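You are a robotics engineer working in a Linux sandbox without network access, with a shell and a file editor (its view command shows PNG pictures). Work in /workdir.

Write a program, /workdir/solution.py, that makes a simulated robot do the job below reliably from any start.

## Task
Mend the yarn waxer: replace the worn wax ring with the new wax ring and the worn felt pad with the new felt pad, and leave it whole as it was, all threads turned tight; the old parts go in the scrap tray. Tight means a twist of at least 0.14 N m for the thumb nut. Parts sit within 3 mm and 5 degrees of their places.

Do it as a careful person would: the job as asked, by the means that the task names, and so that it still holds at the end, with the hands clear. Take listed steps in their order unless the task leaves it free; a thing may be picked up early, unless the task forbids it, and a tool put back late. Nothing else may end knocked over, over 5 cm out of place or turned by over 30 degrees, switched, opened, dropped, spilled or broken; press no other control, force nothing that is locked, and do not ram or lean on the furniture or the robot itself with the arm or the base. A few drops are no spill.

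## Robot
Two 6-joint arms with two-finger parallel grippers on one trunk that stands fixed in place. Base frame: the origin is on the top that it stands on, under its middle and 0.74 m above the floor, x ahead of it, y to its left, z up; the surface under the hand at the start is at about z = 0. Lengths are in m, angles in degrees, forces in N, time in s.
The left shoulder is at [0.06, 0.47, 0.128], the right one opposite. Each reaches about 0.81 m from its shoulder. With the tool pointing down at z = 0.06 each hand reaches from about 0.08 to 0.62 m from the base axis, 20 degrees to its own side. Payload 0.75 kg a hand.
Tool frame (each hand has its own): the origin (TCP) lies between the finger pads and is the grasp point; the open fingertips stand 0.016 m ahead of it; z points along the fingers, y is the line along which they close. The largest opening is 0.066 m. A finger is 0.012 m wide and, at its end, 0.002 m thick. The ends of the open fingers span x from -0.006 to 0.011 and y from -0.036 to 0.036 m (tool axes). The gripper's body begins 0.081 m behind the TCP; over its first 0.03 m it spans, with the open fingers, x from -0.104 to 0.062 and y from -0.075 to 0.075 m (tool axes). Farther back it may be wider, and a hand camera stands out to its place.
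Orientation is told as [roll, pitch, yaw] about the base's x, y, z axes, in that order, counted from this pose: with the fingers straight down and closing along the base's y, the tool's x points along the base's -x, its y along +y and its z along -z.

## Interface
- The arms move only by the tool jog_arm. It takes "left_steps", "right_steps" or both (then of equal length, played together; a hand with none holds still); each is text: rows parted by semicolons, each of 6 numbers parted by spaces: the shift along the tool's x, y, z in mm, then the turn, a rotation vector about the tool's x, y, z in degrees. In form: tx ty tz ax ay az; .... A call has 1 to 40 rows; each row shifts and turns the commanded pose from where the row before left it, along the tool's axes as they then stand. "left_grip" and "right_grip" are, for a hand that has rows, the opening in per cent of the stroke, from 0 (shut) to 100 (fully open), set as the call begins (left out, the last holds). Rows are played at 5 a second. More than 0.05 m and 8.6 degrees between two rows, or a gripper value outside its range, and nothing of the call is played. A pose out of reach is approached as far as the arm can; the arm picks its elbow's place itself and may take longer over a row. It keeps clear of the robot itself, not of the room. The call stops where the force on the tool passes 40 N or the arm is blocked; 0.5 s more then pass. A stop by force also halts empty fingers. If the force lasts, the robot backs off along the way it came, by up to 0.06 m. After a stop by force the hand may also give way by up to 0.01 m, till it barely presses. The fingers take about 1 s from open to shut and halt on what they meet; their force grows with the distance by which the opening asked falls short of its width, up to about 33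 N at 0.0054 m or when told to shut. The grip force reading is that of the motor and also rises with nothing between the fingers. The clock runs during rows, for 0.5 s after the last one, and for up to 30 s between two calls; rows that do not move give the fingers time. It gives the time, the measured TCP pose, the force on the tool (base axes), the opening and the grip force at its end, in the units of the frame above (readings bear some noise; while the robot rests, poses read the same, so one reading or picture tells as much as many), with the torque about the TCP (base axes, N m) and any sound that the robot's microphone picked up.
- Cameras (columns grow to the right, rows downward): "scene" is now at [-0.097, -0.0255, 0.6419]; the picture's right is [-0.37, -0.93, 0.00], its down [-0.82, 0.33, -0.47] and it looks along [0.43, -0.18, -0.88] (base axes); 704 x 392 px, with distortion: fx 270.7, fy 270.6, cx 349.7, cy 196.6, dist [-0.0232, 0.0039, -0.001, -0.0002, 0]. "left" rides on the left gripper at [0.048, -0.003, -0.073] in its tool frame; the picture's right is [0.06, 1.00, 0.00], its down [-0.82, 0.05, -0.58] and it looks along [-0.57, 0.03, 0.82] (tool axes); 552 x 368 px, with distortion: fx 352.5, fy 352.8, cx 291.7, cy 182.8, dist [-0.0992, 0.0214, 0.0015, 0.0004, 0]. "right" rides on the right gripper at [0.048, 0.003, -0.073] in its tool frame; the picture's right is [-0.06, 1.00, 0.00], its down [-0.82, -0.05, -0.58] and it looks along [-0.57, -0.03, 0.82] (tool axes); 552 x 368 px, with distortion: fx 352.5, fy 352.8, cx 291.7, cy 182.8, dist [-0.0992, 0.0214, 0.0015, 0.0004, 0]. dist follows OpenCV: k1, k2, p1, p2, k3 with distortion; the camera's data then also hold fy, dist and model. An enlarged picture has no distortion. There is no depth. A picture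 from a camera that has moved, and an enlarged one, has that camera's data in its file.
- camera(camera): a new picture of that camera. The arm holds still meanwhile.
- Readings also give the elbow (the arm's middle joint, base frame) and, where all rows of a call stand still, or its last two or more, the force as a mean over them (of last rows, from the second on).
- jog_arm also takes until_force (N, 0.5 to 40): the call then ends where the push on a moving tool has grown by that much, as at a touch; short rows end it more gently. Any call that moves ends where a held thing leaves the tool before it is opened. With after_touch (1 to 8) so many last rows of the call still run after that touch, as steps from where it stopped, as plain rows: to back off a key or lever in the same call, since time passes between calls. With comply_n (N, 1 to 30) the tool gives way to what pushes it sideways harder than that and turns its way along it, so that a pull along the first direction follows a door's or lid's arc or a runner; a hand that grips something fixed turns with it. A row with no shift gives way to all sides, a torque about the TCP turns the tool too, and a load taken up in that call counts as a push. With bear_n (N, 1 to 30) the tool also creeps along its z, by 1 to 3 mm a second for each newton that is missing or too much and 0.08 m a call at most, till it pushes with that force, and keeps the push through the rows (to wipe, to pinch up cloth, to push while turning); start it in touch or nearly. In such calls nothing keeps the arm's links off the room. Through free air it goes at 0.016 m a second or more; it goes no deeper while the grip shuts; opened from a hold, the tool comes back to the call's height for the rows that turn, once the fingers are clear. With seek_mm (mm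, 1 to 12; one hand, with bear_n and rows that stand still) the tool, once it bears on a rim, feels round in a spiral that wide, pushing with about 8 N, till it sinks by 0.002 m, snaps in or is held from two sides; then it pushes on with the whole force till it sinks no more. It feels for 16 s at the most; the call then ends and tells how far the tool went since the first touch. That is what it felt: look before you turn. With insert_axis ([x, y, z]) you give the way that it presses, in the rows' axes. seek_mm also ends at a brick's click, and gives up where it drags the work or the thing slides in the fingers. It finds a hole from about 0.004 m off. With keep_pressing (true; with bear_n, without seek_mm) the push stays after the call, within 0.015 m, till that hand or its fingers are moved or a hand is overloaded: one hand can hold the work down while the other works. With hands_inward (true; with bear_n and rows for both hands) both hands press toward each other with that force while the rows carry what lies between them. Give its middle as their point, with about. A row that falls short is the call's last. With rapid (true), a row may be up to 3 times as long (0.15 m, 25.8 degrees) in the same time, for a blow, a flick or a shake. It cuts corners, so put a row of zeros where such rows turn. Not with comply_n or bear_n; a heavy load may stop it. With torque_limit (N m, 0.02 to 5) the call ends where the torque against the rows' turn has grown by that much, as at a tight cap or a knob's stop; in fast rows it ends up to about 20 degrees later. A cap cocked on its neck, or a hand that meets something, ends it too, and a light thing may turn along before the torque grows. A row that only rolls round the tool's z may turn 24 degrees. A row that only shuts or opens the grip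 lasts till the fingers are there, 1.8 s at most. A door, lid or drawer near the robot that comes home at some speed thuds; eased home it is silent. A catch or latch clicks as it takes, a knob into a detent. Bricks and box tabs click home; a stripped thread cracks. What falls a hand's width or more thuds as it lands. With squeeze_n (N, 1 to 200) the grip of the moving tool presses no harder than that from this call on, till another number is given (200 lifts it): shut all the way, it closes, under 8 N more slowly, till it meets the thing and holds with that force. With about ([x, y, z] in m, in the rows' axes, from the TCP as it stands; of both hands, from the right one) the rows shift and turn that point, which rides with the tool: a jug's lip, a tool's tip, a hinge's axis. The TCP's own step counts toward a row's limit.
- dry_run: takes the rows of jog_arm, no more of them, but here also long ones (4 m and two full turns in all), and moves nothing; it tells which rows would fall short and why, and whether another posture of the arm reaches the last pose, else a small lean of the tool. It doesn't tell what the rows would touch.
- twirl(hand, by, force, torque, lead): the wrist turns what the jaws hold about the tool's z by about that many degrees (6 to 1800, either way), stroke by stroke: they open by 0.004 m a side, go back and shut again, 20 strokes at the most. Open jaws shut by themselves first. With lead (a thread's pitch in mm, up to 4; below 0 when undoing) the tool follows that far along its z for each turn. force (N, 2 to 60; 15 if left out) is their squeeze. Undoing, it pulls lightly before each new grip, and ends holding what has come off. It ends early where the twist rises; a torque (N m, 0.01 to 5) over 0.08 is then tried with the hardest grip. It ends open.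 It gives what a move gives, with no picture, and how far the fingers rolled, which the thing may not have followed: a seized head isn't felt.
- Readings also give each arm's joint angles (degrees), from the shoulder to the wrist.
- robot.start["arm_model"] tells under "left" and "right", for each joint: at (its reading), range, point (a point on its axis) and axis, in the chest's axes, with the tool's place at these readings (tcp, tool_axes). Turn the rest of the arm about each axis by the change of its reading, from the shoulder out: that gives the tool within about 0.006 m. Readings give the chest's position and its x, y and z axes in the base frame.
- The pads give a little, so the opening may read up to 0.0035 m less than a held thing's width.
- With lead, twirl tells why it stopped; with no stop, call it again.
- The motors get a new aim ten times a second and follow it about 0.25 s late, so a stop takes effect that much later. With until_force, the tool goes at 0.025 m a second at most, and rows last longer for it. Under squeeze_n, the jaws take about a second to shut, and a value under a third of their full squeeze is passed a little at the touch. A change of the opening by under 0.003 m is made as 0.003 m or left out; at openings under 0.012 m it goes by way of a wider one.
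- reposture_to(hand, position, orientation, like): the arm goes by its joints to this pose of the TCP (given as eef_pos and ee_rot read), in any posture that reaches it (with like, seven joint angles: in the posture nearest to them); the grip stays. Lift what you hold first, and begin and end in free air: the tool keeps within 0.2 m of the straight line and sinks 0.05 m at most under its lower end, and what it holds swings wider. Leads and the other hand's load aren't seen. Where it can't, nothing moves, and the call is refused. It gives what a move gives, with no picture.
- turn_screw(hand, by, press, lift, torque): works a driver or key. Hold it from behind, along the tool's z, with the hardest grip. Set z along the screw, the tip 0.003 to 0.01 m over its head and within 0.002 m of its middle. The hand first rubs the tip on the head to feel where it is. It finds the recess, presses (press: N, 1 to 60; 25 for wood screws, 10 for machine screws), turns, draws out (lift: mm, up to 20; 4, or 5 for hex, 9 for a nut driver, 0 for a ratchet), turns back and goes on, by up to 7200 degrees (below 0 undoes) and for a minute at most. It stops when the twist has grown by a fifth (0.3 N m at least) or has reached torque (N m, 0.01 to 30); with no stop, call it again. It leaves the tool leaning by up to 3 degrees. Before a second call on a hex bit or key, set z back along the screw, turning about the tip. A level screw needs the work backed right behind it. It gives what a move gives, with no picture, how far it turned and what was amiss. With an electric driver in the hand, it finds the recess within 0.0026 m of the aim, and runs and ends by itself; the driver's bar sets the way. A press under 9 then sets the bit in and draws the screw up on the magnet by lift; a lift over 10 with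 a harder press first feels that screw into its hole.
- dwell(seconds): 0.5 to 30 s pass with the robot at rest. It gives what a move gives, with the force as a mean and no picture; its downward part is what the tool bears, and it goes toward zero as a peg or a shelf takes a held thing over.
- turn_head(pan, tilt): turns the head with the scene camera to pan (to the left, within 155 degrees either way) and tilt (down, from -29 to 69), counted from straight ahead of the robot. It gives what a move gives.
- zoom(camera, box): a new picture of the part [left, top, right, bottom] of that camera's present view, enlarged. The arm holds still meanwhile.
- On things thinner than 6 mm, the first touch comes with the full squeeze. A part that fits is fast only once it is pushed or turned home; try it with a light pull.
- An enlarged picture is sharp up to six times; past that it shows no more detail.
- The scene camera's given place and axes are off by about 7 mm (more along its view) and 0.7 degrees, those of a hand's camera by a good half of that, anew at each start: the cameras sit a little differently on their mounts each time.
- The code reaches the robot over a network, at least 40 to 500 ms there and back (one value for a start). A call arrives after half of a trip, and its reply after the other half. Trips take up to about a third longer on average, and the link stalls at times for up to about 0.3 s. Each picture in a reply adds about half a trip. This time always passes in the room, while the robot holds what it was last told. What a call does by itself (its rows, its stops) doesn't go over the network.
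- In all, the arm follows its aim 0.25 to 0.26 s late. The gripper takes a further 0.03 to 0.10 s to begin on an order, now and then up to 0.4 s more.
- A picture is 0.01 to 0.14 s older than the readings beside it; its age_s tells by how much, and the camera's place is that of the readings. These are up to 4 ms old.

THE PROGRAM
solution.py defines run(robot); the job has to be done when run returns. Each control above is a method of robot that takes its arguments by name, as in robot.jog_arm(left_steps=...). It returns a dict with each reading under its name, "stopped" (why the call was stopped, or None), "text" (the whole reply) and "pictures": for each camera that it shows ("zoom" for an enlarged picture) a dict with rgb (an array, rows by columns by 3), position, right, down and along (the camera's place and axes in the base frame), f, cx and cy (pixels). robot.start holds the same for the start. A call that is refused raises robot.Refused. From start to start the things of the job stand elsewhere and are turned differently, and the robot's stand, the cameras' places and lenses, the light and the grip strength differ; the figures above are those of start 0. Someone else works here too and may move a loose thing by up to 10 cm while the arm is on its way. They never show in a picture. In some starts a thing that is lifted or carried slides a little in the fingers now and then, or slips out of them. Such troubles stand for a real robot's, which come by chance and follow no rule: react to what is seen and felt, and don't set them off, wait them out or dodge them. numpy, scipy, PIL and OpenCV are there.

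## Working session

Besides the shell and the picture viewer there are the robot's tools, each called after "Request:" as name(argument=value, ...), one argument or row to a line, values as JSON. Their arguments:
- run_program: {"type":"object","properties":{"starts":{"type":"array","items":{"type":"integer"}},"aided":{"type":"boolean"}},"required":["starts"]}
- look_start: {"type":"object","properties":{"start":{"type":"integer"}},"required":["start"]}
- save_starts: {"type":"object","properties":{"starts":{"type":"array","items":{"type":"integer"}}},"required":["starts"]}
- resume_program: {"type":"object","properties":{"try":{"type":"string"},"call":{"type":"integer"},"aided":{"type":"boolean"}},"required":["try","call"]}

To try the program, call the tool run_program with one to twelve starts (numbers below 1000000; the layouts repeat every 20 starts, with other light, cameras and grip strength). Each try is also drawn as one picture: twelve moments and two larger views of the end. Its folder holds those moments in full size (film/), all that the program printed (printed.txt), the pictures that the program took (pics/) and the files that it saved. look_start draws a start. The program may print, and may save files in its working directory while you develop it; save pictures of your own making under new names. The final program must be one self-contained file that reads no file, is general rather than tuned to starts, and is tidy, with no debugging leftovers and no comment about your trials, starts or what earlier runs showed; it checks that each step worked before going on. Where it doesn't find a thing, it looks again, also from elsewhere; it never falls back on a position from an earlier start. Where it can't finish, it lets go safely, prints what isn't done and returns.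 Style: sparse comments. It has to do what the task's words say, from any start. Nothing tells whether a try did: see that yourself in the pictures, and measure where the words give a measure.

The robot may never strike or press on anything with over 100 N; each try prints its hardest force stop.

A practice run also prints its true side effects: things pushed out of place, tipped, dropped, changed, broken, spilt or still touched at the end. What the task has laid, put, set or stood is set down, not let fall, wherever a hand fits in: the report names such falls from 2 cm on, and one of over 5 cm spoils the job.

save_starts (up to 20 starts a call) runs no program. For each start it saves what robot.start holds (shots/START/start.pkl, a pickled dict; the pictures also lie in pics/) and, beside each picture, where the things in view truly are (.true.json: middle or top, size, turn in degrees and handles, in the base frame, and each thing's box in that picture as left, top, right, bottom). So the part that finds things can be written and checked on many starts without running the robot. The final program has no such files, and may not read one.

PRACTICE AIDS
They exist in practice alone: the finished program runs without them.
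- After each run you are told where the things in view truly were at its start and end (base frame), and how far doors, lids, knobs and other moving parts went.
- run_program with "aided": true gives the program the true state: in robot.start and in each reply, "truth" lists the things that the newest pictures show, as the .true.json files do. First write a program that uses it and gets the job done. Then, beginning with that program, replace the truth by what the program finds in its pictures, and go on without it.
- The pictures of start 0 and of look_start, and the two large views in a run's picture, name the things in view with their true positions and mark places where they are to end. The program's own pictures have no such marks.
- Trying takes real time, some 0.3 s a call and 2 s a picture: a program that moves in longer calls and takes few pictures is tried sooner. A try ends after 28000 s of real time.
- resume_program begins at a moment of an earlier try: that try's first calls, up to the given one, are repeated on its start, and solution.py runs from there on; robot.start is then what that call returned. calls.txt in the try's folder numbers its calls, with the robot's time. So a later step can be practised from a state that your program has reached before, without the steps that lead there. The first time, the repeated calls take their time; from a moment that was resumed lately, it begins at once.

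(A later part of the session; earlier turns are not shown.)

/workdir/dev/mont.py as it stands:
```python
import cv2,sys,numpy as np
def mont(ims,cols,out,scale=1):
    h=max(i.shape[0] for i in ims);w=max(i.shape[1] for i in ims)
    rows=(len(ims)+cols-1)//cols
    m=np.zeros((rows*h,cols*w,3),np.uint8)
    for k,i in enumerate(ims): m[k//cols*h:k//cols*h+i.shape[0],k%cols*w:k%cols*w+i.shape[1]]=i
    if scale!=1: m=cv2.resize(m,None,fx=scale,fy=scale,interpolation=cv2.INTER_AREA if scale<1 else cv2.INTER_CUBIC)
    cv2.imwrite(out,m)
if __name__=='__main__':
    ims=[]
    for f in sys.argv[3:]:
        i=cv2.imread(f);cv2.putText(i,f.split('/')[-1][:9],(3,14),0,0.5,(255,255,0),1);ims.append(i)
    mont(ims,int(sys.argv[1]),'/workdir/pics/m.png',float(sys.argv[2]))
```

```bash
cd /workdir && cat dev/common.py dev/v1.py dev/nutfit.py dev/nutv.py dev/show.sh dev/brief.sh dev/sub.py; cat layouts.txt
```

```text
exec(open('/workdir/dev/load.py').read())
def mkparts():
    st=pickle.load(open('/workdir/shots/0/start.pkl','rb'))
    class Rb: start=st
    b=Bench(Rb)
    return b,{p.name:p for p in vars(b).values() if isinstance(p,Part)}
B,P=mkparts()
TN={"new wax ring":"wax ring","new felt pad":"felt pad"}
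def load(run): return pickle.load(open('/workdir/runs/%s/log.pkl'%run,'rb'))
def viewof(e):
    v=View(e['pic']); v.pose=e['pose'].copy(); v.screens=list(e['screens']); return v
def truebottom(e,name):
    t=e['truth'].get(TN.get(name,name))
    if t is None: return np.full(3,np.nan)
    return np.array(t['centre'])-[0,0,t['size'][2]/2]
exec(open('/workdir/dev/common.py').read())
# v1.py cols size run:n,n,n ...   (best find per view and part)
cols,S=int(sys.argv[1]),int(sys.argv[2]); ims=[]; Z=float(os.environ.get('Z',1.6))
for arg in sys.argv[3:]:
  run,sel=arg.split(':'); best={}
  for e in load(run):
    if e['kind']=='part' and (str(e['n']) in sel.split(',') or sel in e['name'] or sel==e['how']):
        k=(e['n'],e['name'])
        if k not in best or e['score']>best[k]['score']: best[k]=e
  for e in best.values():
    v=viewof(e); p=P[e['name']]; im=(255*(bgr(v)/255.)**0.8).astype(np.uint8)
    uv=v.pixels(apply(e['fit'],p.solid)); c=(uv.min(0)+uv.max(0))/2; s=S/(Z*np.ptp(uv,axis=0).max())
    M=np.array([[s,0,S/2-s*c[0]],[0,s,S/2-s*c[1]]]); im=cv2.warpAffine(im,M,(S,S),flags=cv2.INTER_CUBIC)
    for _,pts,_ in p.contours(v)(e['fit'],2): dots(im,v.pixels(pts[::2])*s+M[:,2],(255,0,255),1)
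    cv2.putText(im,'%s %d %.2f'%(run[9:],e['n'],e['score']),(3,14),0,.5,(255,255,0),1); ims.append(im)
mont(ims,cols,'pics/m.png')
exec(open('/workdir/dev/common.py').read())
es=[]
for run in ['034_start1','035_start0','035_start2','035_start3','035_start13','035_start6']:
    L=load(run); W=None
    for e in L:
        if e['kind']=='waxer' and e['ok']: W=e['T']
        if e['kind']=='part' and e['name']=='thumb nut' and len(e['poses'])<10: e['v']=viewof(e); es.append(e)
p=P['thumb nut']
for r,zb,zt in [(14.9,None,19),(14.9,5,19),(14.9,4.5,19),(14.9,4,19),(15.1,4.5,19),(14.7,4.5,19),(14.9,4.5,18.7),(15.1,4.5,18.7)]:
    p.solid=puck(.0149,.005,.019,.002) if zb is None else np.vstack([circle(a*MM,z*MM) for a,z in ((r,zb),(r,zt-2),(12.9,zt))])
    out={}
    for e in es:
        s,T=p.find(e['v'],e['poses'],e['radius'],*e['dev'])
        out.setdefault(e['how'],[]).append((s,(T[2,3]-truebottom(e,'thumb nut')[2])*1e3))
    print(r,zb,zt,' | '.join('%s n%d s%.2f/%.2f z%.1f±%.1f'%(k[:12],len(a),np.median(np.array(a)[:,0]),np.min(np.array(a)[:,0]),np.median(np.array(a)[:,1]),1.5*np.median(abs(np.array(a)[:,1]-np.median(np.array(a)[:,1])))) for k,a in out.items()))
exec(open('/workdir/dev/common.py').read())
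ims=[];S=400
for run in sys.argv[1:]:
  es=[e for e in load(run) if e['kind']=='waxer' and e['ok'] and 'thumb nut' in e['stack']][:4]
  for e in (es[0],es[1],es[3]):
    v=viewof(e); p=P['thumb nut']; im=(255*(bgr(v)/255.)**0.55).astype(np.uint8)
    T=e['T']@upright([0,0,.096])
    uv=v.pixels(apply(T,p.solid)); c=(uv.min(0)+uv.max(0))/2; s=S/(1.7*np.ptp(uv,axis=0).max())
    M=np.array([[s,0,S/2-s*c[0]],[0,s,S/2-s*c[1]]]); im=cv2.warpAffine(im,M,(S,S),flags=cv2.INTER_CUBIC)
    for _,pts,_ in p.contours(v)(T,2): dots(im,v.pixels(pts[::2])*s+M[:,2],(255,0,255),1)
    dots(im,v.pixels(apply(T,circle(.0129,.019,30)))*s+M[:,2],(0,255,0),1)
    cv2.putText(im,'%s %d'%(run[9:],e['n']),(3,14),0,.5,(255,255,0),1); ims.append(im)
mont(ims,3,'pics/m.png')
#!/bin/bash
# show.sh RUN FROM TO : log lines between two call numbers, compacted
python3 - "$@" <<'P'
import sys,re
L=open('/workdir/runs/%s/log.txt'%sys.argv[1]).read().replace('\n        miss',' miss').split('\n')
a,b=int(sys.argv[2]),int(sys.argv[3]);n=0
for l in L:
    m=re.match(r'   #(\d+)',l)
    if m:n=int(m.group(1))
    if a<=n<=b and not l.startswith(('  File','    ','Trace')):
        if len(sys.argv)<5: l=re.sub(r' lag .*','',l)
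        l=re.sub(r'\s+',' ',l).replace('[ ','[').replace('. ',' ').replace("'",'').replace('until_force','uf').replace('right_grip','g').replace('left_grip','g').replace('squeeze_n','sq').replace('stopped in row','row').replace('the force on the tool changed by as much as was asked','touch')
        print(l[:230])
P
#!/bin/bash
# brief.sh RUN [pattern]
grep -E "${2:-^  (find|waxer|survey|tray)|^real|TROUBLE|SOUND}" /workdir/runs/$1/log.txt | sed -E 's/ +/ /g; s/\[ /[/g; s/ \]/]/g; s/\. / /g; s/\.\]/]/g' | cut -c1-200
def sub(path, a, b):
    path='/workdir/src/'+path
    s=open(path).read(); assert s.count(a)==1, (path, s.count(a), a); open(path,'w').write(s.replace(a,b))
--- 0 [0.3363, 0.1042, 0.2389] [0.35, -0.2273, 0.2407] [-22.0, 62.1] [-0.097  -0.0255  0.6419] [0.06, 0.47, 0.0]
    yarn waxer [0.232, -0.053, 0.054] [0.22, 0.1, 0.108] -66.0
    porcelain disc [0.232, -0.053, 0.039] [0.048, 0.048, 0.009] -66.0
    wax ring [0.263, 0.159, 0.02] [0.038, 0.038, 0.016] 143.0
    porcelain disc [0.232, -0.053, 0.064] [0.048, 0.048, 0.009] -66.0
    felt pad [0.18, 0.205, 0.017] [0.032, 0.032, 0.009] -45.0
    brass weight [0.232, -0.053, 0.086] [0.034, 0.034, 0.016] -66.0
    thumb nut [0.232, -0.053, 0.105] [0.03, 0.03, 0.019] -66.0
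    scrap tray [0.344, -0.312, 0.011] [0.15, 0.12, 0.022] -83.0
    waxer parts board [0.288, 0.201, 0.006] [0.2, 0.22, 0.012] -84.0
    leaflet [0.552, -0.024, 0.133] [0.42, 0.193, 0.265] -87.0
--- 1 [0.3477, 0.058, 0.2384] [0.3111, -0.2792, 0.2981] [-16.1, 65.5] [-0.099  -0.0177  0.6381] [0.06, 0.47, 0.0]
    yarn waxer [0.156, -0.09, 0.054] [0.22, 0.1, 0.108] -99.0
    porcelain disc [0.156, -0.09, 0.039] [0.048, 0.048, 0.009] -99.0
    wax ring [0.133, 0.153, 0.02] [0.038, 0.038, 0.016] -90.0
    porcelain disc [0.156, -0.09, 0.064] [0.048, 0.048, 0.009] -99.0
    felt pad [0.214, 0.185, 0.017] [0.032, 0.032, 0.009] -132.0
    brass weight [0.156, -0.09, 0.086] [0.034, 0.034, 0.016] -99.0
    thumb nut [0.156, -0.09, 0.105] [0.03, 0.03, 0.019] -99.0
    leaflet [0.502, -0.116, 0.133] [0.42, 0.193, 0.265] -92.0
    waxer parts board [0.229, 0.171, 0.006] [0.2, 0.22, 0.012] -101.0
    scrap tray [0.218, -0.33, 0.011] [0.15, 0.12, 0.022] -60.0
--- 2 [0.346, 0.0662, 0.2389] [0.354, -0.2209, 0.2406] [-19.3, 57.6] [-0.0905 -0.0245  0.6475] [0.06, 0.47, 0.0]
    yarn waxer [0.307, -0.087, 0.054] [0.22, 0.1, 0.108] -93.0
    porcelain disc [0.307, -0.087, 0.039] [0.048, 0.048, 0.009] -93.0
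    wax ring [0.265, 0.207, 0.02] [0.038, 0.038, 0.016] -88.0
    porcelain disc [0.307, -0.087, 0.064] [0.048, 0.048, 0.009] -93.0
    felt pad [0.197, 0.245, 0.017] [0.032, 0.032, 0.009] 179.0
    brass weight [0.307, -0.087, 0.086] [0.034, 0.034, 0.016] -93.0
    thumb nut [0.307, -0.087, 0.105] [0.03, 0.03, 0.019] -93.0
    worn wax ring [0.307, -0.087, 0.052] [0.038, 0.038, 0.016] -93.0
    worn felt pad [0.307, -0.087, 0.073] [0.032, 0.032, 0.009] -93.0
    leaflet [0.518, -0.152, 0.133] [0.42, 0.193, 0.265] -100.0
    scrap tray [0.285, -0.337, 0.011] [0.15, 0.12, 0.022] -95.0
    waxer parts board [0.272, 0.242, 0.006] [0.2, 0.22, 0.012] -98.0
--- 3 [0.3953, 0.4709, 0.2032] [0.2733, -0.3175, 0.3636] [-28.6, 67.3] [-0.1064 -0.0292  0.6362] [0.06, 0.47, 0.0]
    yarn waxer [0.219, -0.12, 0.054] [0.22, 0.1, 0.108] -106.0
    porcelain disc [0.219, -0.12, 0.039] [0.048, 0.048, 0.009] -106.0
    wax ring [0.17, 0.129, 0.02] [0.038, 0.038, 0.016] 136.0
    porcelain disc [0.219, -0.12, 0.064] [0.048, 0.048, 0.009] -106.0
    felt pad [0.262, 0.141, 0.017] [0.032, 0.032, 0.009] 138.0
    brass weight [0.219, -0.12, 0.086] [0.034, 0.034, 0.016] -106.0
    thumb nut [0.219, -0.12, 0.105] [0.03, 0.03, 0.019] -106.0
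    scrap tray [0.218, -0.345, 0.011] [0.15, 0.12, 0.022] -83.0
    leaflet [0.431, -0.123, 0.133] [0.42, 0.193, 0.265] -90.0
    waxer parts board [0.198, 0.15, 0.006] [0.2, 0.22, 0.012] -89.0
--- 4 [0.2749, 0.0867, 0.277] [0.3088, -0.1705, 0.2405] [7.2, 53.0] [-0.0816  0.0099  0.6537] [0.06, 0.47, 0.0]
    yarn waxer [0.247, -0.046, 0.054] [0.22, 0.1, 0.108] -107.0
    porcelain disc [0.247, -0.046, 0.039] [0.048, 0.048, 0.009] -107.0
    wax ring [0.167, 0.246, 0.02] [0.038, 0.038, 0.016] 174.0
    porcelain disc [0.247, -0.046, 0.064] [0.048, 0.048, 0.009] -107.0
    felt pad [0.215, 0.211, 0.017] [0.032, 0.032, 0.009] -118.0
    brass weight [0.247, -0.046, 0.086] [0.034, 0.034, 0.016] -107.0
    thumb nut [0.247, -0.046, 0.105] [0.03, 0.03, 0.019] -107.0
    worn felt pad [0.247, -0.046, 0.073] [0.032, 0.032, 0.009] -107.0
    leaflet [0.478, -0.033, 0.133] [0.42, 0.193, 0.265] -92.0
    scrap tray [0.246, -0.34, 0.011] [0.15, 0.12, 0.022] -95.0
    waxer parts board [0.231, 0.206, 0.006] [0.2, 0.22, 0.012] -96.0
--- 5 [0.3559, 0.2187, 0.2398] [0.3288, -0.1281, 0.2399] [-0.1, 52.6] [-8.050e-02 -2.000e-04  6.542e-01] [0.06, 0.47, 0.0]
    yarn waxer [0.26, 0.006, 0.054] [0.22, 0.1, 0.108] -71.0
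    porcelain disc [0.26, 0.006, 0.039] [0.048, 0.048, 0.009] -71.0
    wax ring [0.246, 0.226, 0.02] [0.038, 0.038, 0.016] -114.0
    porcelain disc [0.26, 0.006, 0.064] [0.048, 0.048, 0.009] -71.0
    felt pad [0.417, 0.214, 0.017] [0.032, 0.032, 0.009] -16.0
    brass weight [0.26, 0.006, 0.086] [0.034, 0.034, 0.016] -71.0
    thumb nut [0.26, 0.006, 0.105] [0.03, 0.03, 0.019] -71.0
    waxer parts board [0.346, 0.273, 0.006] [0.2, 0.22, 0.012] -87.0
    scrap tray [0.331, -0.267, 0.011] [0.15, 0.12, 0.022] -87.0
    leaflet [0.606, -0.034, 0.133] [0.42, 0.193, 0.265] -88.0
--- 6 [0.3186, 0.1515, 0.2397] [0.3322, -0.1194, 0.263] [3.9, 63.1] [-0.0934  0.0045  0.6408] [0.06, 0.47, 0.0]
    yarn waxer [0.14, -0.02, 0.054] [0.22, 0.1, 0.108] -77.0
    porcelain disc [0.14, -0.02, 0.039] [0.048, 0.048, 0.009] -77.0
    wax ring [0.188, 0.223, 0.02] [0.038, 0.038, 0.016] -39.0
    porcelain disc [0.14, -0.02, 0.064] [0.048, 0.048, 0.009] -77.0
    felt pad [0.288, 0.212, 0.017] [0.032, 0.032, 0.009] 121.0
    brass weight [0.14, -0.02, 0.086] [0.034, 0.034, 0.016] -77.0
    thumb nut [0.14, -0.02, 0.105] [0.03, 0.03, 0.019] -77.0
    leaflet [0.497, -0.079, 0.133] [0.42, 0.193, 0.265] -84.0
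    waxer parts board [0.217, 0.26, 0.006] [0.2, 0.22, 0.012] -73.0
    scrap tray [0.209, -0.273, 0.011] [0.15, 0.12, 0.022] -108.0
--- 7 [0.3962, 0.4709, 0.2695] [0.2498, -0.383, 0.276] [-25.3, 66.2] [-0.1036 -0.0268  0.6373] [0.06, 0.47, 0.0]
    yarn waxer [0.206, -0.152, 0.054] [0.22, 0.1, 0.108] -141.0
    porcelain disc [0.206, -0.152, 0.039] [0.048, 0.048, 0.009] -141.0
    wax ring [0.146, 0.056, 0.02] [0.038, 0.038, 0.016] -46.0
    porcelain disc [0.206, -0.152, 0.064] [0.048, 0.048, 0.009] -141.0
    felt pad [0.212, 0.154, 0.017] [0.032, 0.032, 0.009] -108.0
    brass weight [0.206, -0.152, 0.086] [0.034, 0.034, 0.016] -141.0
    thumb nut [0.206, -0.152, 0.105] [0.03, 0.03, 0.019] -141.0
    worn felt pad [0.206, -0.152, 0.073] [0.032, 0.032, 0.009] -141.0
    scrap tray [0.236, -0.427, 0.011] [0.15, 0.12, 0.022] -93.0
    leaflet [0.494, -0.116, 0.133] [0.42, 0.193, 0.265] -95.0
--- 8 [0.3297, 0.125, 0.2396] [0.306, -0.1765, 0.2948] [-8.3, 59.1] [-0.0889 -0.0105  0.6456] [0.06, 0.47, 0.0]
    yarn waxer [0.235, -0.049, 0.054] [0.22, 0.1, 0.108] -72.0
    porcelain disc [0.235, -0.049, 0.039] [0.048, 0.048, 0.009] -72.0
    wax ring [0.322, 0.202, 0.02] [0.038, 0.038, 0.016] 91.0
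    porcelain disc [0.235, -0.049, 0.064] [0.048, 0.048, 0.009] -72.0
    felt pad [0.376, 0.202, 0.017] [0.032, 0.032, 0.009] -30.0
    brass weight [0.235, -0.049, 0.086] [0.034, 0.034, 0.016] -72.0
    thumb nut [0.235, -0.049, 0.105] [0.03, 0.03, 0.019] -72.0
    waxer parts board [0.337, 0.203, 0.006] [0.2, 0.22, 0.012] -91.0
    leaflet [0.588, -0.028, 0.133] [0.42, 0.193, 0.265] -88.0
    scrap tray [0.361, -0.349, 0.011] [0.15, 0.12, 0.022] -95.0
--- 9 [0.34, 0.0929, 0.239] [0.3156, -0.157, 0.2403] [-19.0, 55.3] [-0.0878 -0.0249  0.6506] [0.06, 0.47, 0.0]
    yarn waxer [0.345, -0.089, 0.054] [0.22, 0.1, 0.108] -81.0
    porcelain disc [0.345, -0.089, 0.039] [0.048, 0.048, 0.009] -81.0
    wax ring [0.207, 0.18, 0.02] [0.038, 0.038, 0.016] -176.0
    porcelain disc [0.345, -0.089, 0.064] [0.048, 0.048, 0.009] -81.0
    felt pad [0.315, 0.181, 0.017] [0.032, 0.032, 0.009] 137.0
    brass weight [0.345, -0.089, 0.086] [0.034, 0.034, 0.016] -81.0
    thumb nut [0.345, -0.089, 0.105] [0.03, 0.03, 0.019] -81.0
    worn wax ring [0.345, -0.089, 0.052] [0.038, 0.038, 0.016] -81.0
    worn felt pad [0.345, -0.089, 0.073] [0.032, 0.032, 0.009] -81.0
    waxer parts board [0.279, 0.212, 0.006] [0.2, 0.22, 0.012] -97.0
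    leaflet [0.551, -0.144, 0.133] [0.42, 0.193, 0.265] -92.0
    scrap tray [0.263, -0.303, 0.011] [0.15, 0.12, 0.022] -84.0
--- 10 [0.3417, 0.089, 0.239] [0.3483, -0.2299, 0.2409] [-10.5, 64.7] [-0.0965 -0.0117  0.6389] [0.06, 0.47, 0.0]
    yarn waxer [0.197, -0.051, 0.054] [0.22, 0.1, 0.108] -41.0
    porcelain disc [0.197, -0.051, 0.039] [0.048, 0.048, 0.009] -41.0
    wax ring [0.228, 0.192, 0.02] [0.038, 0.038, 0.016] 177.0
    porcelain disc [0.197, -0.051, 0.064] [0.048, 0.048, 0.009] -41.0
    felt pad [0.406, 0.189, 0.017] [0.032, 0.032, 0.009] 130.0
    brass weight [0.197, -0.051, 0.086] [0.034, 0.034, 0.016] -41.0
    thumb nut [0.197, -0.051, 0.105] [0.03, 0.03, 0.019] -41.0
    scrap tray [0.346, -0.301, 0.011] [0.15, 0.12, 0.022] -70.0
    leaflet [0.595, 0.088, 0.133] [0.42, 0.193, 0.265] -93.0
    waxer parts board [0.332, 0.267, 0.006] [0.2, 0.22, 0.012] -91.0
--- 11 [0.2856, 0.0404, 0.2597] [0.3514, -0.2246, 0.2404] [5.5, 44.3] [-0.0727  0.0085  0.6663] [0.06, 0.47, 0.0]
    yarn waxer [0.337, -0.121, 0.054] [0.22, 0.1, 0.108] -79.0
    porcelain disc [0.337, -0.121, 0.039] [0.048, 0.048, 0.009] -79.0
    wax ring [0.293, 0.199, 0.02] [0.038, 0.038, 0.016] -111.0
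    porcelain disc [0.337, -0.121, 0.064] [0.048, 0.048, 0.009] -79.0
    felt pad [0.379, 0.242, 0.017] [0.032, 0.032, 0.009] 165.0
    brass weight [0.337, -0.121, 0.086] [0.034, 0.034, 0.016] -79.0
    thumb nut [0.337, -0.121, 0.105] [0.03, 0.03, 0.019] -79.0
    worn wax ring [0.337, -0.121, 0.052] [0.038, 0.038, 0.016] -79.0
    worn felt pad [0.337, -0.121, 0.073] [0.032, 0.032, 0.009] -79.0
    leaflet [0.556, -0.193, 0.133] [0.42, 0.193, 0.265] -81.0
    scrap tray [0.309, -0.368, 0.011] [0.15, 0.12, 0.022] -86.0
    waxer parts board [0.332, 0.202, 0.006] [0.2, 0.22, 0.012] -76.0
--- 12 [0.3151, 0.159, 0.2401] [0.3162, -0.1576, 0.2399] [-6.1, 63.3] [-0.0939 -0.0071  0.6405] [0.06, 0.47, 0.0]
    yarn waxer [0.253, -0.028, 0.054] [0.22, 0.1, 0.108] -103.0
    porcelain disc [0.253, -0.028, 0.039] [0.048, 0.048, 0.009] -103.0
    wax ring [0.347, 0.214, 0.02] [0.038, 0.038, 0.016] 107.0
    porcelain disc [0.253, -0.028, 0.064] [0.048, 0.048, 0.009] -103.0
    felt pad [0.229, 0.268, 0.013] [0.032, 0.032, 0.009] -104.0
    brass weight [0.253, -0.028, 0.086] [0.034, 0.034, 0.016] -103.0
    thumb nut [0.253, -0.028, 0.105] [0.03, 0.03, 0.019] -103.0
    waxer parts board [0.345, 0.255, 0.006] [0.2, 0.22, 0.012] -90.0
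    scrap tray [0.303, -0.27, 0.011] [0.15, 0.12, 0.022] -107.0
    leaflet [0.585, 0.035, 0.133] [0.42, 0.193, 0.265] -85.0
--- 13 [0.3217, 0.1438, 0.2399] [0.3321, -0.1186, 0.2399] [-9.3, 55.0] [-0.0842 -0.0124  0.6509] [0.06, 0.47, 0.0]
    yarn waxer [0.349, -0.011, 0.054] [0.22, 0.1, 0.108] -97.0
    porcelain disc [0.349, -0.011, 0.039] [0.048, 0.048, 0.009] -97.0
    wax ring [0.229, 0.171, 0.017] [0.038, 0.038, 0.016] 132.0
    porcelain disc [0.349, -0.011, 0.064] [0.048, 0.048, 0.009] -97.0
    felt pad [0.245, 0.281, 0.017] [0.032, 0.032, 0.009] -46.0
    brass weight [0.349, -0.011, 0.086] [0.034, 0.034, 0.016] -97.0
    thumb nut [0.349, -0.011, 0.105] [0.03, 0.03, 0.019] -97.0
    worn wax ring [0.349, -0.011, 0.052] [0.038, 0.038, 0.016] -97.0
    worn felt pad [0.349, -0.011, 0.073] [0.032, 0.032, 0.009] -97.0
    waxer parts board [0.345, 0.255, 0.006] [0.2, 0.22, 0.012] -90.0
    leaflet [0.557, -0.103, 0.133] [0.42, 0.193, 0.265] -81.0
    scrap tray [0.315, -0.289, 0.011] [0.15, 0.12, 0.022] -96.0
--- 14 [0.3955, 0.4696, 0.2034] [0.3145, -0.3211, 0.3554] [-37.8, 67.7] [-0.1122 -0.037   0.6356] [0.06, 0.47, 0.0]
    yarn waxer [0.177, -0.093, 0.054] [0.22, 0.1, 0.108] -60.0
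    porcelain disc [0.177, -0.093, 0.039] [0.048, 0.048, 0.009] -60.0
    wax ring [0.171, 0.152, 0.02] [0.038, 0.038, 0.016] -25.0
    porcelain disc [0.177, -0.093, 0.064] [0.048, 0.048, 0.009] -60.0
    felt pad [0.252, 0.131, 0.017] [0.032, 0.032, 0.009] -95.0
    brass weight [0.177, -0.093, 0.086] [0.034, 0.034, 0.016] -60.0
    thumb nut [0.177, -0.093, 0.105] [0.03, 0.03, 0.019] -60.0
    scrap tray [0.253, -0.38, 0.011] [0.15, 0.12, 0.022] -92.0
    leaflet [0.501, -0.112, 0.133] [0.42, 0.193, 0.265] -88.0
    waxer parts board [0.23, 0.17, 0.006] [0.2, 0.22, 0.012] -101.0
--- 15 [0.3966, 0.4706, 0.2608] [0.3866, -0.4007, 0.2665] [-38.0, 58.6] [-0.1028 -0.0446  0.6463] [0.06, 0.47, 0.0]
    yarn waxer [0.186, -0.174, 0.054] [0.22, 0.1, 0.108] -129.0
    porcelain disc [0.186, -0.174, 0.039] [0.048, 0.048, 0.009] -129.0
    wax ring [0.185, 0.125, 0.02] [0.038, 0.038, 0.016] 125.0
    porcelain disc [0.186, -0.174, 0.064] [0.048, 0.048, 0.009] -129.0
    felt pad [0.242, 0.077, 0.017] [0.032, 0.032, 0.009] 105.0
    brass weight [0.186, -0.174, 0.086] [0.034, 0.034, 0.016] -129.0
    thumb nut [0.186, -0.174, 0.105] [0.03, 0.03, 0.019] -129.0
    worn felt pad [0.186, -0.174, 0.073] [0.032, 0.032, 0.009] -129.0
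    leaflet [0.501, -0.214, 0.133] [0.42, 0.193, 0.265] -87.0
    scrap tray [0.234, -0.452, 0.011] [0.15, 0.12, 0.022] -80.0
--- 16 [0.3966, 0.4693, 0.2821] [0.3024, -0.3358, 0.2886] [-27.8, 67.2] [-0.106  -0.0285  0.6361] [0.06, 0.47, 0.0]
    yarn waxer [0.152, -0.166, 0.054] [0.22, 0.1, 0.108] -49.0
    porcelain disc [0.152, -0.166, 0.039] [0.048, 0.048, 0.009] -49.0
    wax ring [0.198, 0.061, 0.02] [0.038, 0.038, 0.016] -143.0
    porcelain disc [0.152, -0.166, 0.064] [0.048, 0.048, 0.009] -49.0
    felt pad [0.218, 0.138, 0.017] [0.032, 0.032, 0.009] 62.0
    brass weight [0.152, -0.166, 0.086] [0.034, 0.034, 0.016] -49.0
    thumb nut [0.152, -0.166, 0.105] [0.03, 0.03, 0.019] -49.0
    worn felt pad [0.152, -0.166, 0.073] [0.032, 0.032, 0.009] -49.0
    scrap tray [0.274, -0.406, 0.011] [0.15, 0.12, 0.022] -75.0
    leaflet [0.481, -0.124, 0.133] [0.42, 0.193, 0.265] -92.0
--- 17 [0.2751, 0.0867, 0.2848] [0.3022, -0.182, 0.2405] [-9.4, 62.6] [-0.0935 -0.0111  0.6414] [0.06, 0.47, 0.0]
    yarn waxer [0.183, -0.05, 0.054] [0.22, 0.1, 0.108] -112.0
    porcelain disc [0.183, -0.05, 0.039] [0.048, 0.048, 0.009] -112.0
    wax ring [0.279, 0.25, 0.02] [0.038, 0.038, 0.016] 47.0
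    porcelain disc [0.183, -0.05, 0.064] [0.048, 0.048, 0.009] -112.0
    felt pad [0.234, 0.184, 0.017] [0.032, 0.032, 0.009] -154.0
    brass weight [0.183, -0.05, 0.086] [0.034, 0.034, 0.016] -112.0
    thumb nut [0.183, -0.05, 0.105] [0.03, 0.03, 0.019] -112.0
    scrap tray [0.278, -0.347, 0.011] [0.15, 0.12, 0.022] -76.0
    leaflet [0.546, -0.078, 0.133] [0.42, 0.193, 0.265] -84.0
    waxer parts board [0.297, 0.227, 0.006] [0.2, 0.22, 0.012] -93.0
--- 18 [0.3422, 0.084, 0.239] [0.3488, -0.229, 0.2404] [-10.7, 61.3] [-0.0922 -0.0129  0.6428] [0.06, 0.47, 0.0]
    yarn waxer [0.313, -0.077, 0.054] [0.22, 0.1, 0.108] -69.0
    porcelain disc [0.313, -0.077, 0.039] [0.048, 0.048, 0.009] -69.0
    wax ring [0.179, 0.185, 0.02] [0.038, 0.038, 0.016] -3.0
    porcelain disc [0.313, -0.077, 0.064] [0.048, 0.048, 0.009] -69.0
    felt pad [0.267, 0.162, 0.017] [0.032, 0.032, 0.009] 24.0
    brass weight [0.313, -0.077, 0.086] [0.034, 0.034, 0.016] -69.0
    thumb nut [0.313, -0.077, 0.105] [0.03, 0.03, 0.019] -69.0
    worn wax ring [0.313, -0.077, 0.052] [0.038, 0.038, 0.016] -69.0
    worn felt pad [0.313, -0.077, 0.073] [0.032, 0.032, 0.009] -69.0
    scrap tray [0.34, -0.308, 0.011] [0.15, 0.12, 0.022] -105.0
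    waxer parts board [0.28, 0.185, 0.006] [0.2, 0.22, 0.012] -103.0
    leaflet [0.56, -0.059, 0.133] [0.42, 0.193, 0.265] -93.0
--- 19 [0.273, 0.0943, 0.2788] [0.3377, -0.1016, 0.2391] [-13.3, 60.7] [-0.0921 -0.0161  0.6437] [0.06, 0.47, 0.0]
    yarn waxer [0.191, -0.03, 0.054] [0.22, 0.1, 0.108] -108.0
    porcelain disc [0.191, -0.03, 0.039] [0.048, 0.048, 0.009] -108.0
    wax ring [0.361, 0.245, 0.02] [0.038, 0.038, 0.016] 115.0
    porcelain disc [0.191, -0.03, 0.064] [0.048, 0.048, 0.009] -108.0
    felt pad [0.259, 0.236, 0.017] [0.032, 0.032, 0.009] -105.0
    brass weight [0.191, -0.03, 0.086] [0.034, 0.034, 0.016] -108.0
    thumb nut [0.191, -0.03, 0.105] [0.03, 0.03, 0.019] -108.0
    leaflet [0.541, -0.103, 0.133] [0.42, 0.193, 0.265] -88.0
    scrap tray [0.334, -0.295, 0.011] [0.15, 0.12, 0.022] -97.0
    waxer parts board [0.294, 0.24, 0.006] [0.2, 0.22, 0.012] -88.0
```

View /workdir/start0/pics/000_scene.png

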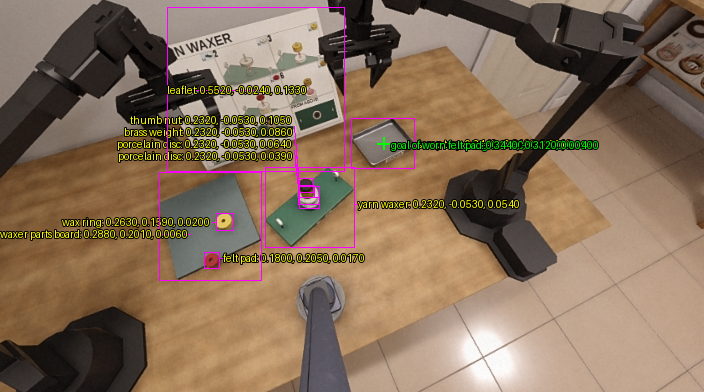

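```bash
cd /workdir && cat dev/load.py dev/crop.py; ls runs/035_start12 | head; dev/show.sh 035_start12 455 480
```

```text
import pickle,sys,glob,json,os,time
sys.path.insert(0,'/workdir/dev')
from mont import mont
for _f in sorted(glob.glob('/workdir/src/*.py')): exec(compile(open(_f).read(),_f,'exec'))
np.set_printoptions(precision=2,suppress=True,linewidth=190)
def readpose(r,side):
    return pose(Rotation.from_euler("xyz", r[side + "_ee_rot"], degrees=True).as_matrix()@FINGERS_DOWN,r[side+"_eef_pos"])
def bgr(v): return np.ascontiguousarray(np.clip(v.rgb-5,0,255).astype(np.uint8)[...,::-1])
def dots(im,uv,c=(255,0,255),r=0):
    for u in uv.reshape(-1,2):
        if np.all(abs(u)<3000): cv2.circle(im,tuple(np.int32(u.round())),r,c,-1)
exec(open('/workdir/dev/common.py').read())
run,name,a,b=sys.argv[1],sys.argv[2],int(sys.argv[3]),int(sys.argv[4]); ims=[];S=240;seen=set()
for e in load(run):
    if a<=e['n']<=b and e['n'] not in seen and name in e['truth']:
        seen.add(e['n']); v=viewof(e); t=e['truth'][name]; c=np.array(t['centre'])
        v.screens=[]
        if not v.shows(c,5): continue
        uv=v.pixels(c+slab(.02,.02,-.02,.02,.019)); cc=uv.mean(0); w=np.ptp(uv,axis=0).max()
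        if w<45: continue
        s=S/(1.5*w); im=(255*(bgr(v)/255.)**0.55).astype(np.uint8)
        im=cv2.warpAffine(im,np.array([[s,0,S/2-s*cc[0]],[0,s,S/2-s*cc[1]]]),(S,S),flags=cv2.INTER_CUBIC)
        cv2.putText(im,'%d t%s'%(e['n'],t['tilt']),(3,14),0,.5,(255,255,0),1); ims.append(im)
mont(ims[:15],5,'pics/m.png'); print(len(ims))
calls.txt
film
film.png
log.pkl
log.txt
pics
printed.txt
solution.py
 #455 r [0.1 1.4 12.5 -0.3 0.1 -0.3] {uf: 10} p [254 -15.6 120 ] F [-2.2 -6.6 -2.2] tz 0.05 w 28.5/15.4 STOP touch miss [1.5 -0.2 9.2]
seek right (after #455)
 #456 r [0 0 0 0 0 0.] {bear_n: 5, seek_mm: 3} p [254.4 -15.2 112.7] F [0 -3.4 -2.4] tz 0.05 w 28.5/15.2 STOP it sank and bears again, or is held from two sides 
TROUBLE the thumb nut doesnt go on the stud (after #456)
recover thumb nut (after #456)
survey (after #456)
 #457 r [-1.1 -4.3 -48.6 0.1 -0.8 0.7] p [254.9 -14.8 149.6] F [-0.1 0.3 -3.1] tz 0.01 w 28.5/14.9 miss [0.3 0.5 -4.2]
 #458 r [226.6 -379.9 -22.5 1.9 5.1 66.2] p [301.8 -478 204 ] F [-1.2 0.7 -3.2] tz -0.03 w 28.5/15.4 miss [-4.3 0.5 -6.4]
 #459 zoom {camera: scene, box: [118, 91, 596, 301]}
 #460 zoom {camera: scene, box: [284, 154, 403, 227]}
 waxer[460] True rough [249 -23.7 0 ] tilt 0.03 -true [-4 4.3]
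 survey True [300 -267.5] [342.5 257.5]
fasten thumb nut (after #460)
start_nut (after #460)
fetch thumb nut (after #460)
bring_over_stud right (after #460)
 #461 r [-197.5 402.1 22.2 -1.6 -6.4 -67 ] p [245.2 -12.8 160.3] F [-2 -8.7 -3.1] tz -0.05 w 28.5/15.0 miss [-7 3.1 6 ]
 #462 r [2.7 -8.7 24.9 -0.3 2.3 0.3] {uf: 20} p [255.5 -14.3 141.8] F [1 0.4 2.1] tz -0.03 w 28.5/15.3 miss [3.1 1.4 0.9]
 #463 camera {camera: right}
 find[463] measure_hold thumb nut 15 score 0.63 at [252.2 -19.6 125.3] moved [1.1 2.5 -1.8] tilt 21 -true [-0.5 11.6 -5.8]
 find[463] measure_hold thumb nut 1 score 0.26 at [251.2 -21.6 128.8] moved [0.1 0.5 1.6] tilt 0 -true [-2.7 6.4 -1.7]
 waxer[463] True [248.9 -23.9 0.2] tilt 0.00 -true [-4.1 4.1]
 #464 r [11.1 4.2 -7.9 -0.8 -22.2 -0.7] {uf: 12} p [246.7 -23.8 136.1] F [2.3 7.5 -0.1] tz 0.01 w 28.5/15.0 miss [0.8 -0.5 -1.2]
 #465 r [1.2 2.3 3.5 -0.1 -0.6 0 ] {uf: 12} p [246.8 -24.4 131.6] F [2.8 6.9 0.2] tz -0.04 w 28.5/14.5 miss [1.2 -1.3 -0.8]
 #466 r [4.2 2.6 12.7 -0.4 1.5 0.1] {uf: 12} p [245.4 -23.6 130.1] F [-0.3 -0.4 1.5] tz -0.01 w 28.5/15.1 miss [-0.1 -0.4 1.7]
slide right (after #466)
 #467 r [3.2 0.6 8.2 -0.2 0.3 -0 ] {uf: 10} p [243.7 -22.3 121.8] F [-0.8 1 2.1] tz -0.04 w 28.5/15.7 miss [-1.7 0.9 0.2]
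 #468 r [3.4 -1.4 7.9 0.3 -0.1 -0.4] {uf: 10} p [243.3 -24.6 117.7] F [0 -4.8 -2.2] tz 0.00 w 28.5/15.2 STOP touch miss [-2.1 -1.5 4.4]
screw_down (after #468)
grip_nut (after #468)
 #469 r [0 0 0 0 0 0.] {g: 63.54} p [242.9 -25.1 118.2] F [-1.6 -4.5 -2.3] tz 0.02 w 41.4/0.1 
 #470 r [0 0 0 0 0 -54.3] p [242.3 -24.6 118.5] F [-2.4 -3.2 -1 ] tz 0.02 w 41.4/0.1 
 #471 r [1.8 -11 4.8 -15.4 12.2 0.7] p [252.5 -18.2 117.7] F [-1.7 -7.7 -1 ] tz -0.01 w 41.4/0.0 miss [1.5 0.6 -2.2]
 #472 r [0.1 2.1 -11.4 0.8 -0.7 0.1] p [252.5 -18.3 117.9] F [2.7 5.2 -0.8] tz -0.03 w 41.4/0.0 miss [1.5 0.5 -2 ]
 #473 r [0.2 2.9 0.1 -0.1 -0.1 -0 ] p [251.5 -18.7 119.8] F [3.1 9.7 0.8] tz -0.03 w 41.4/0.1 miss [0.5 0.1 -0.1]
 #474 r [0 0 0 0 0 0.] {sq: 200, g: 0.0} p [252.5 -18.7 119.9] F [5.5 10.7 -0.1] tz -0.02 w 5.3/33.2 
TROUBLE the fingers missed the thumb nut (after #474)
recover thumb nut (after #474)
 #475 r [0 0 0 0 0 0.] {g: 63.24} p [249.9 -19 119.6] F [3.9 10 0.9] tz -0.01 w 41.0/0.0 
survey (after #475)
 #476 r [0.9 -5.2 -38.7 0.6 -0.3 0.6] p [249.4 -18.9 154.8] F [-0.4 0.6 -3.2] tz 0.04 w 41.0/0.1 miss [-0.7 0.2 0.7]
 #477 r [325.2 -201.1 -17.7 -1.3 8.6 121.1] p [303.9 -478 206.6] F [-2.5 0 -2 ] tz 0.04 w 41.0/0.1 miss [-2.1 0.4 -3.8]
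 #478 zoom {camera: scene, box: [118, 91, 596, 301]}
 #479 zoom {camera: scene, box: [284, 154, 403, 227]}
 waxer[479] True rough [249.1 -23.7 0 ] tilt 0.03 -true [-3.9 4.3]
 survey True [300 -267.5] [342.5 257.5]
look_for thumb nut (after #479)
 find[479] find_on_spindle thumb nut 4 score -0.02 at [248.9 -24 102.9] moved [-0.2 -0.3 6.9] tilt 0 -true [6.9 42 80.4]
spot thumb nut (after #479)
 #480 zoom {camera: scene, box: [339, 169, 387, 214]}
 find[480] identify thumb nut 5 score 0.05 at [245.3 -63.4 6.3] moved [6.5 -1.4 -11 ] tilt 0 -true [3.2 2.7 -16.2]
 find[480] identify thumb nut 48 score 0.19 at [232.6 -70.5 27.1] moved [-6.2 -11.8 18.4] tilt 50 -true [-6.5 2.2 1.2]
```

```bash
cd /workdir && python3 dev/crop.py 035_start12 "thumb nut" 440 520
```

```text
21
```

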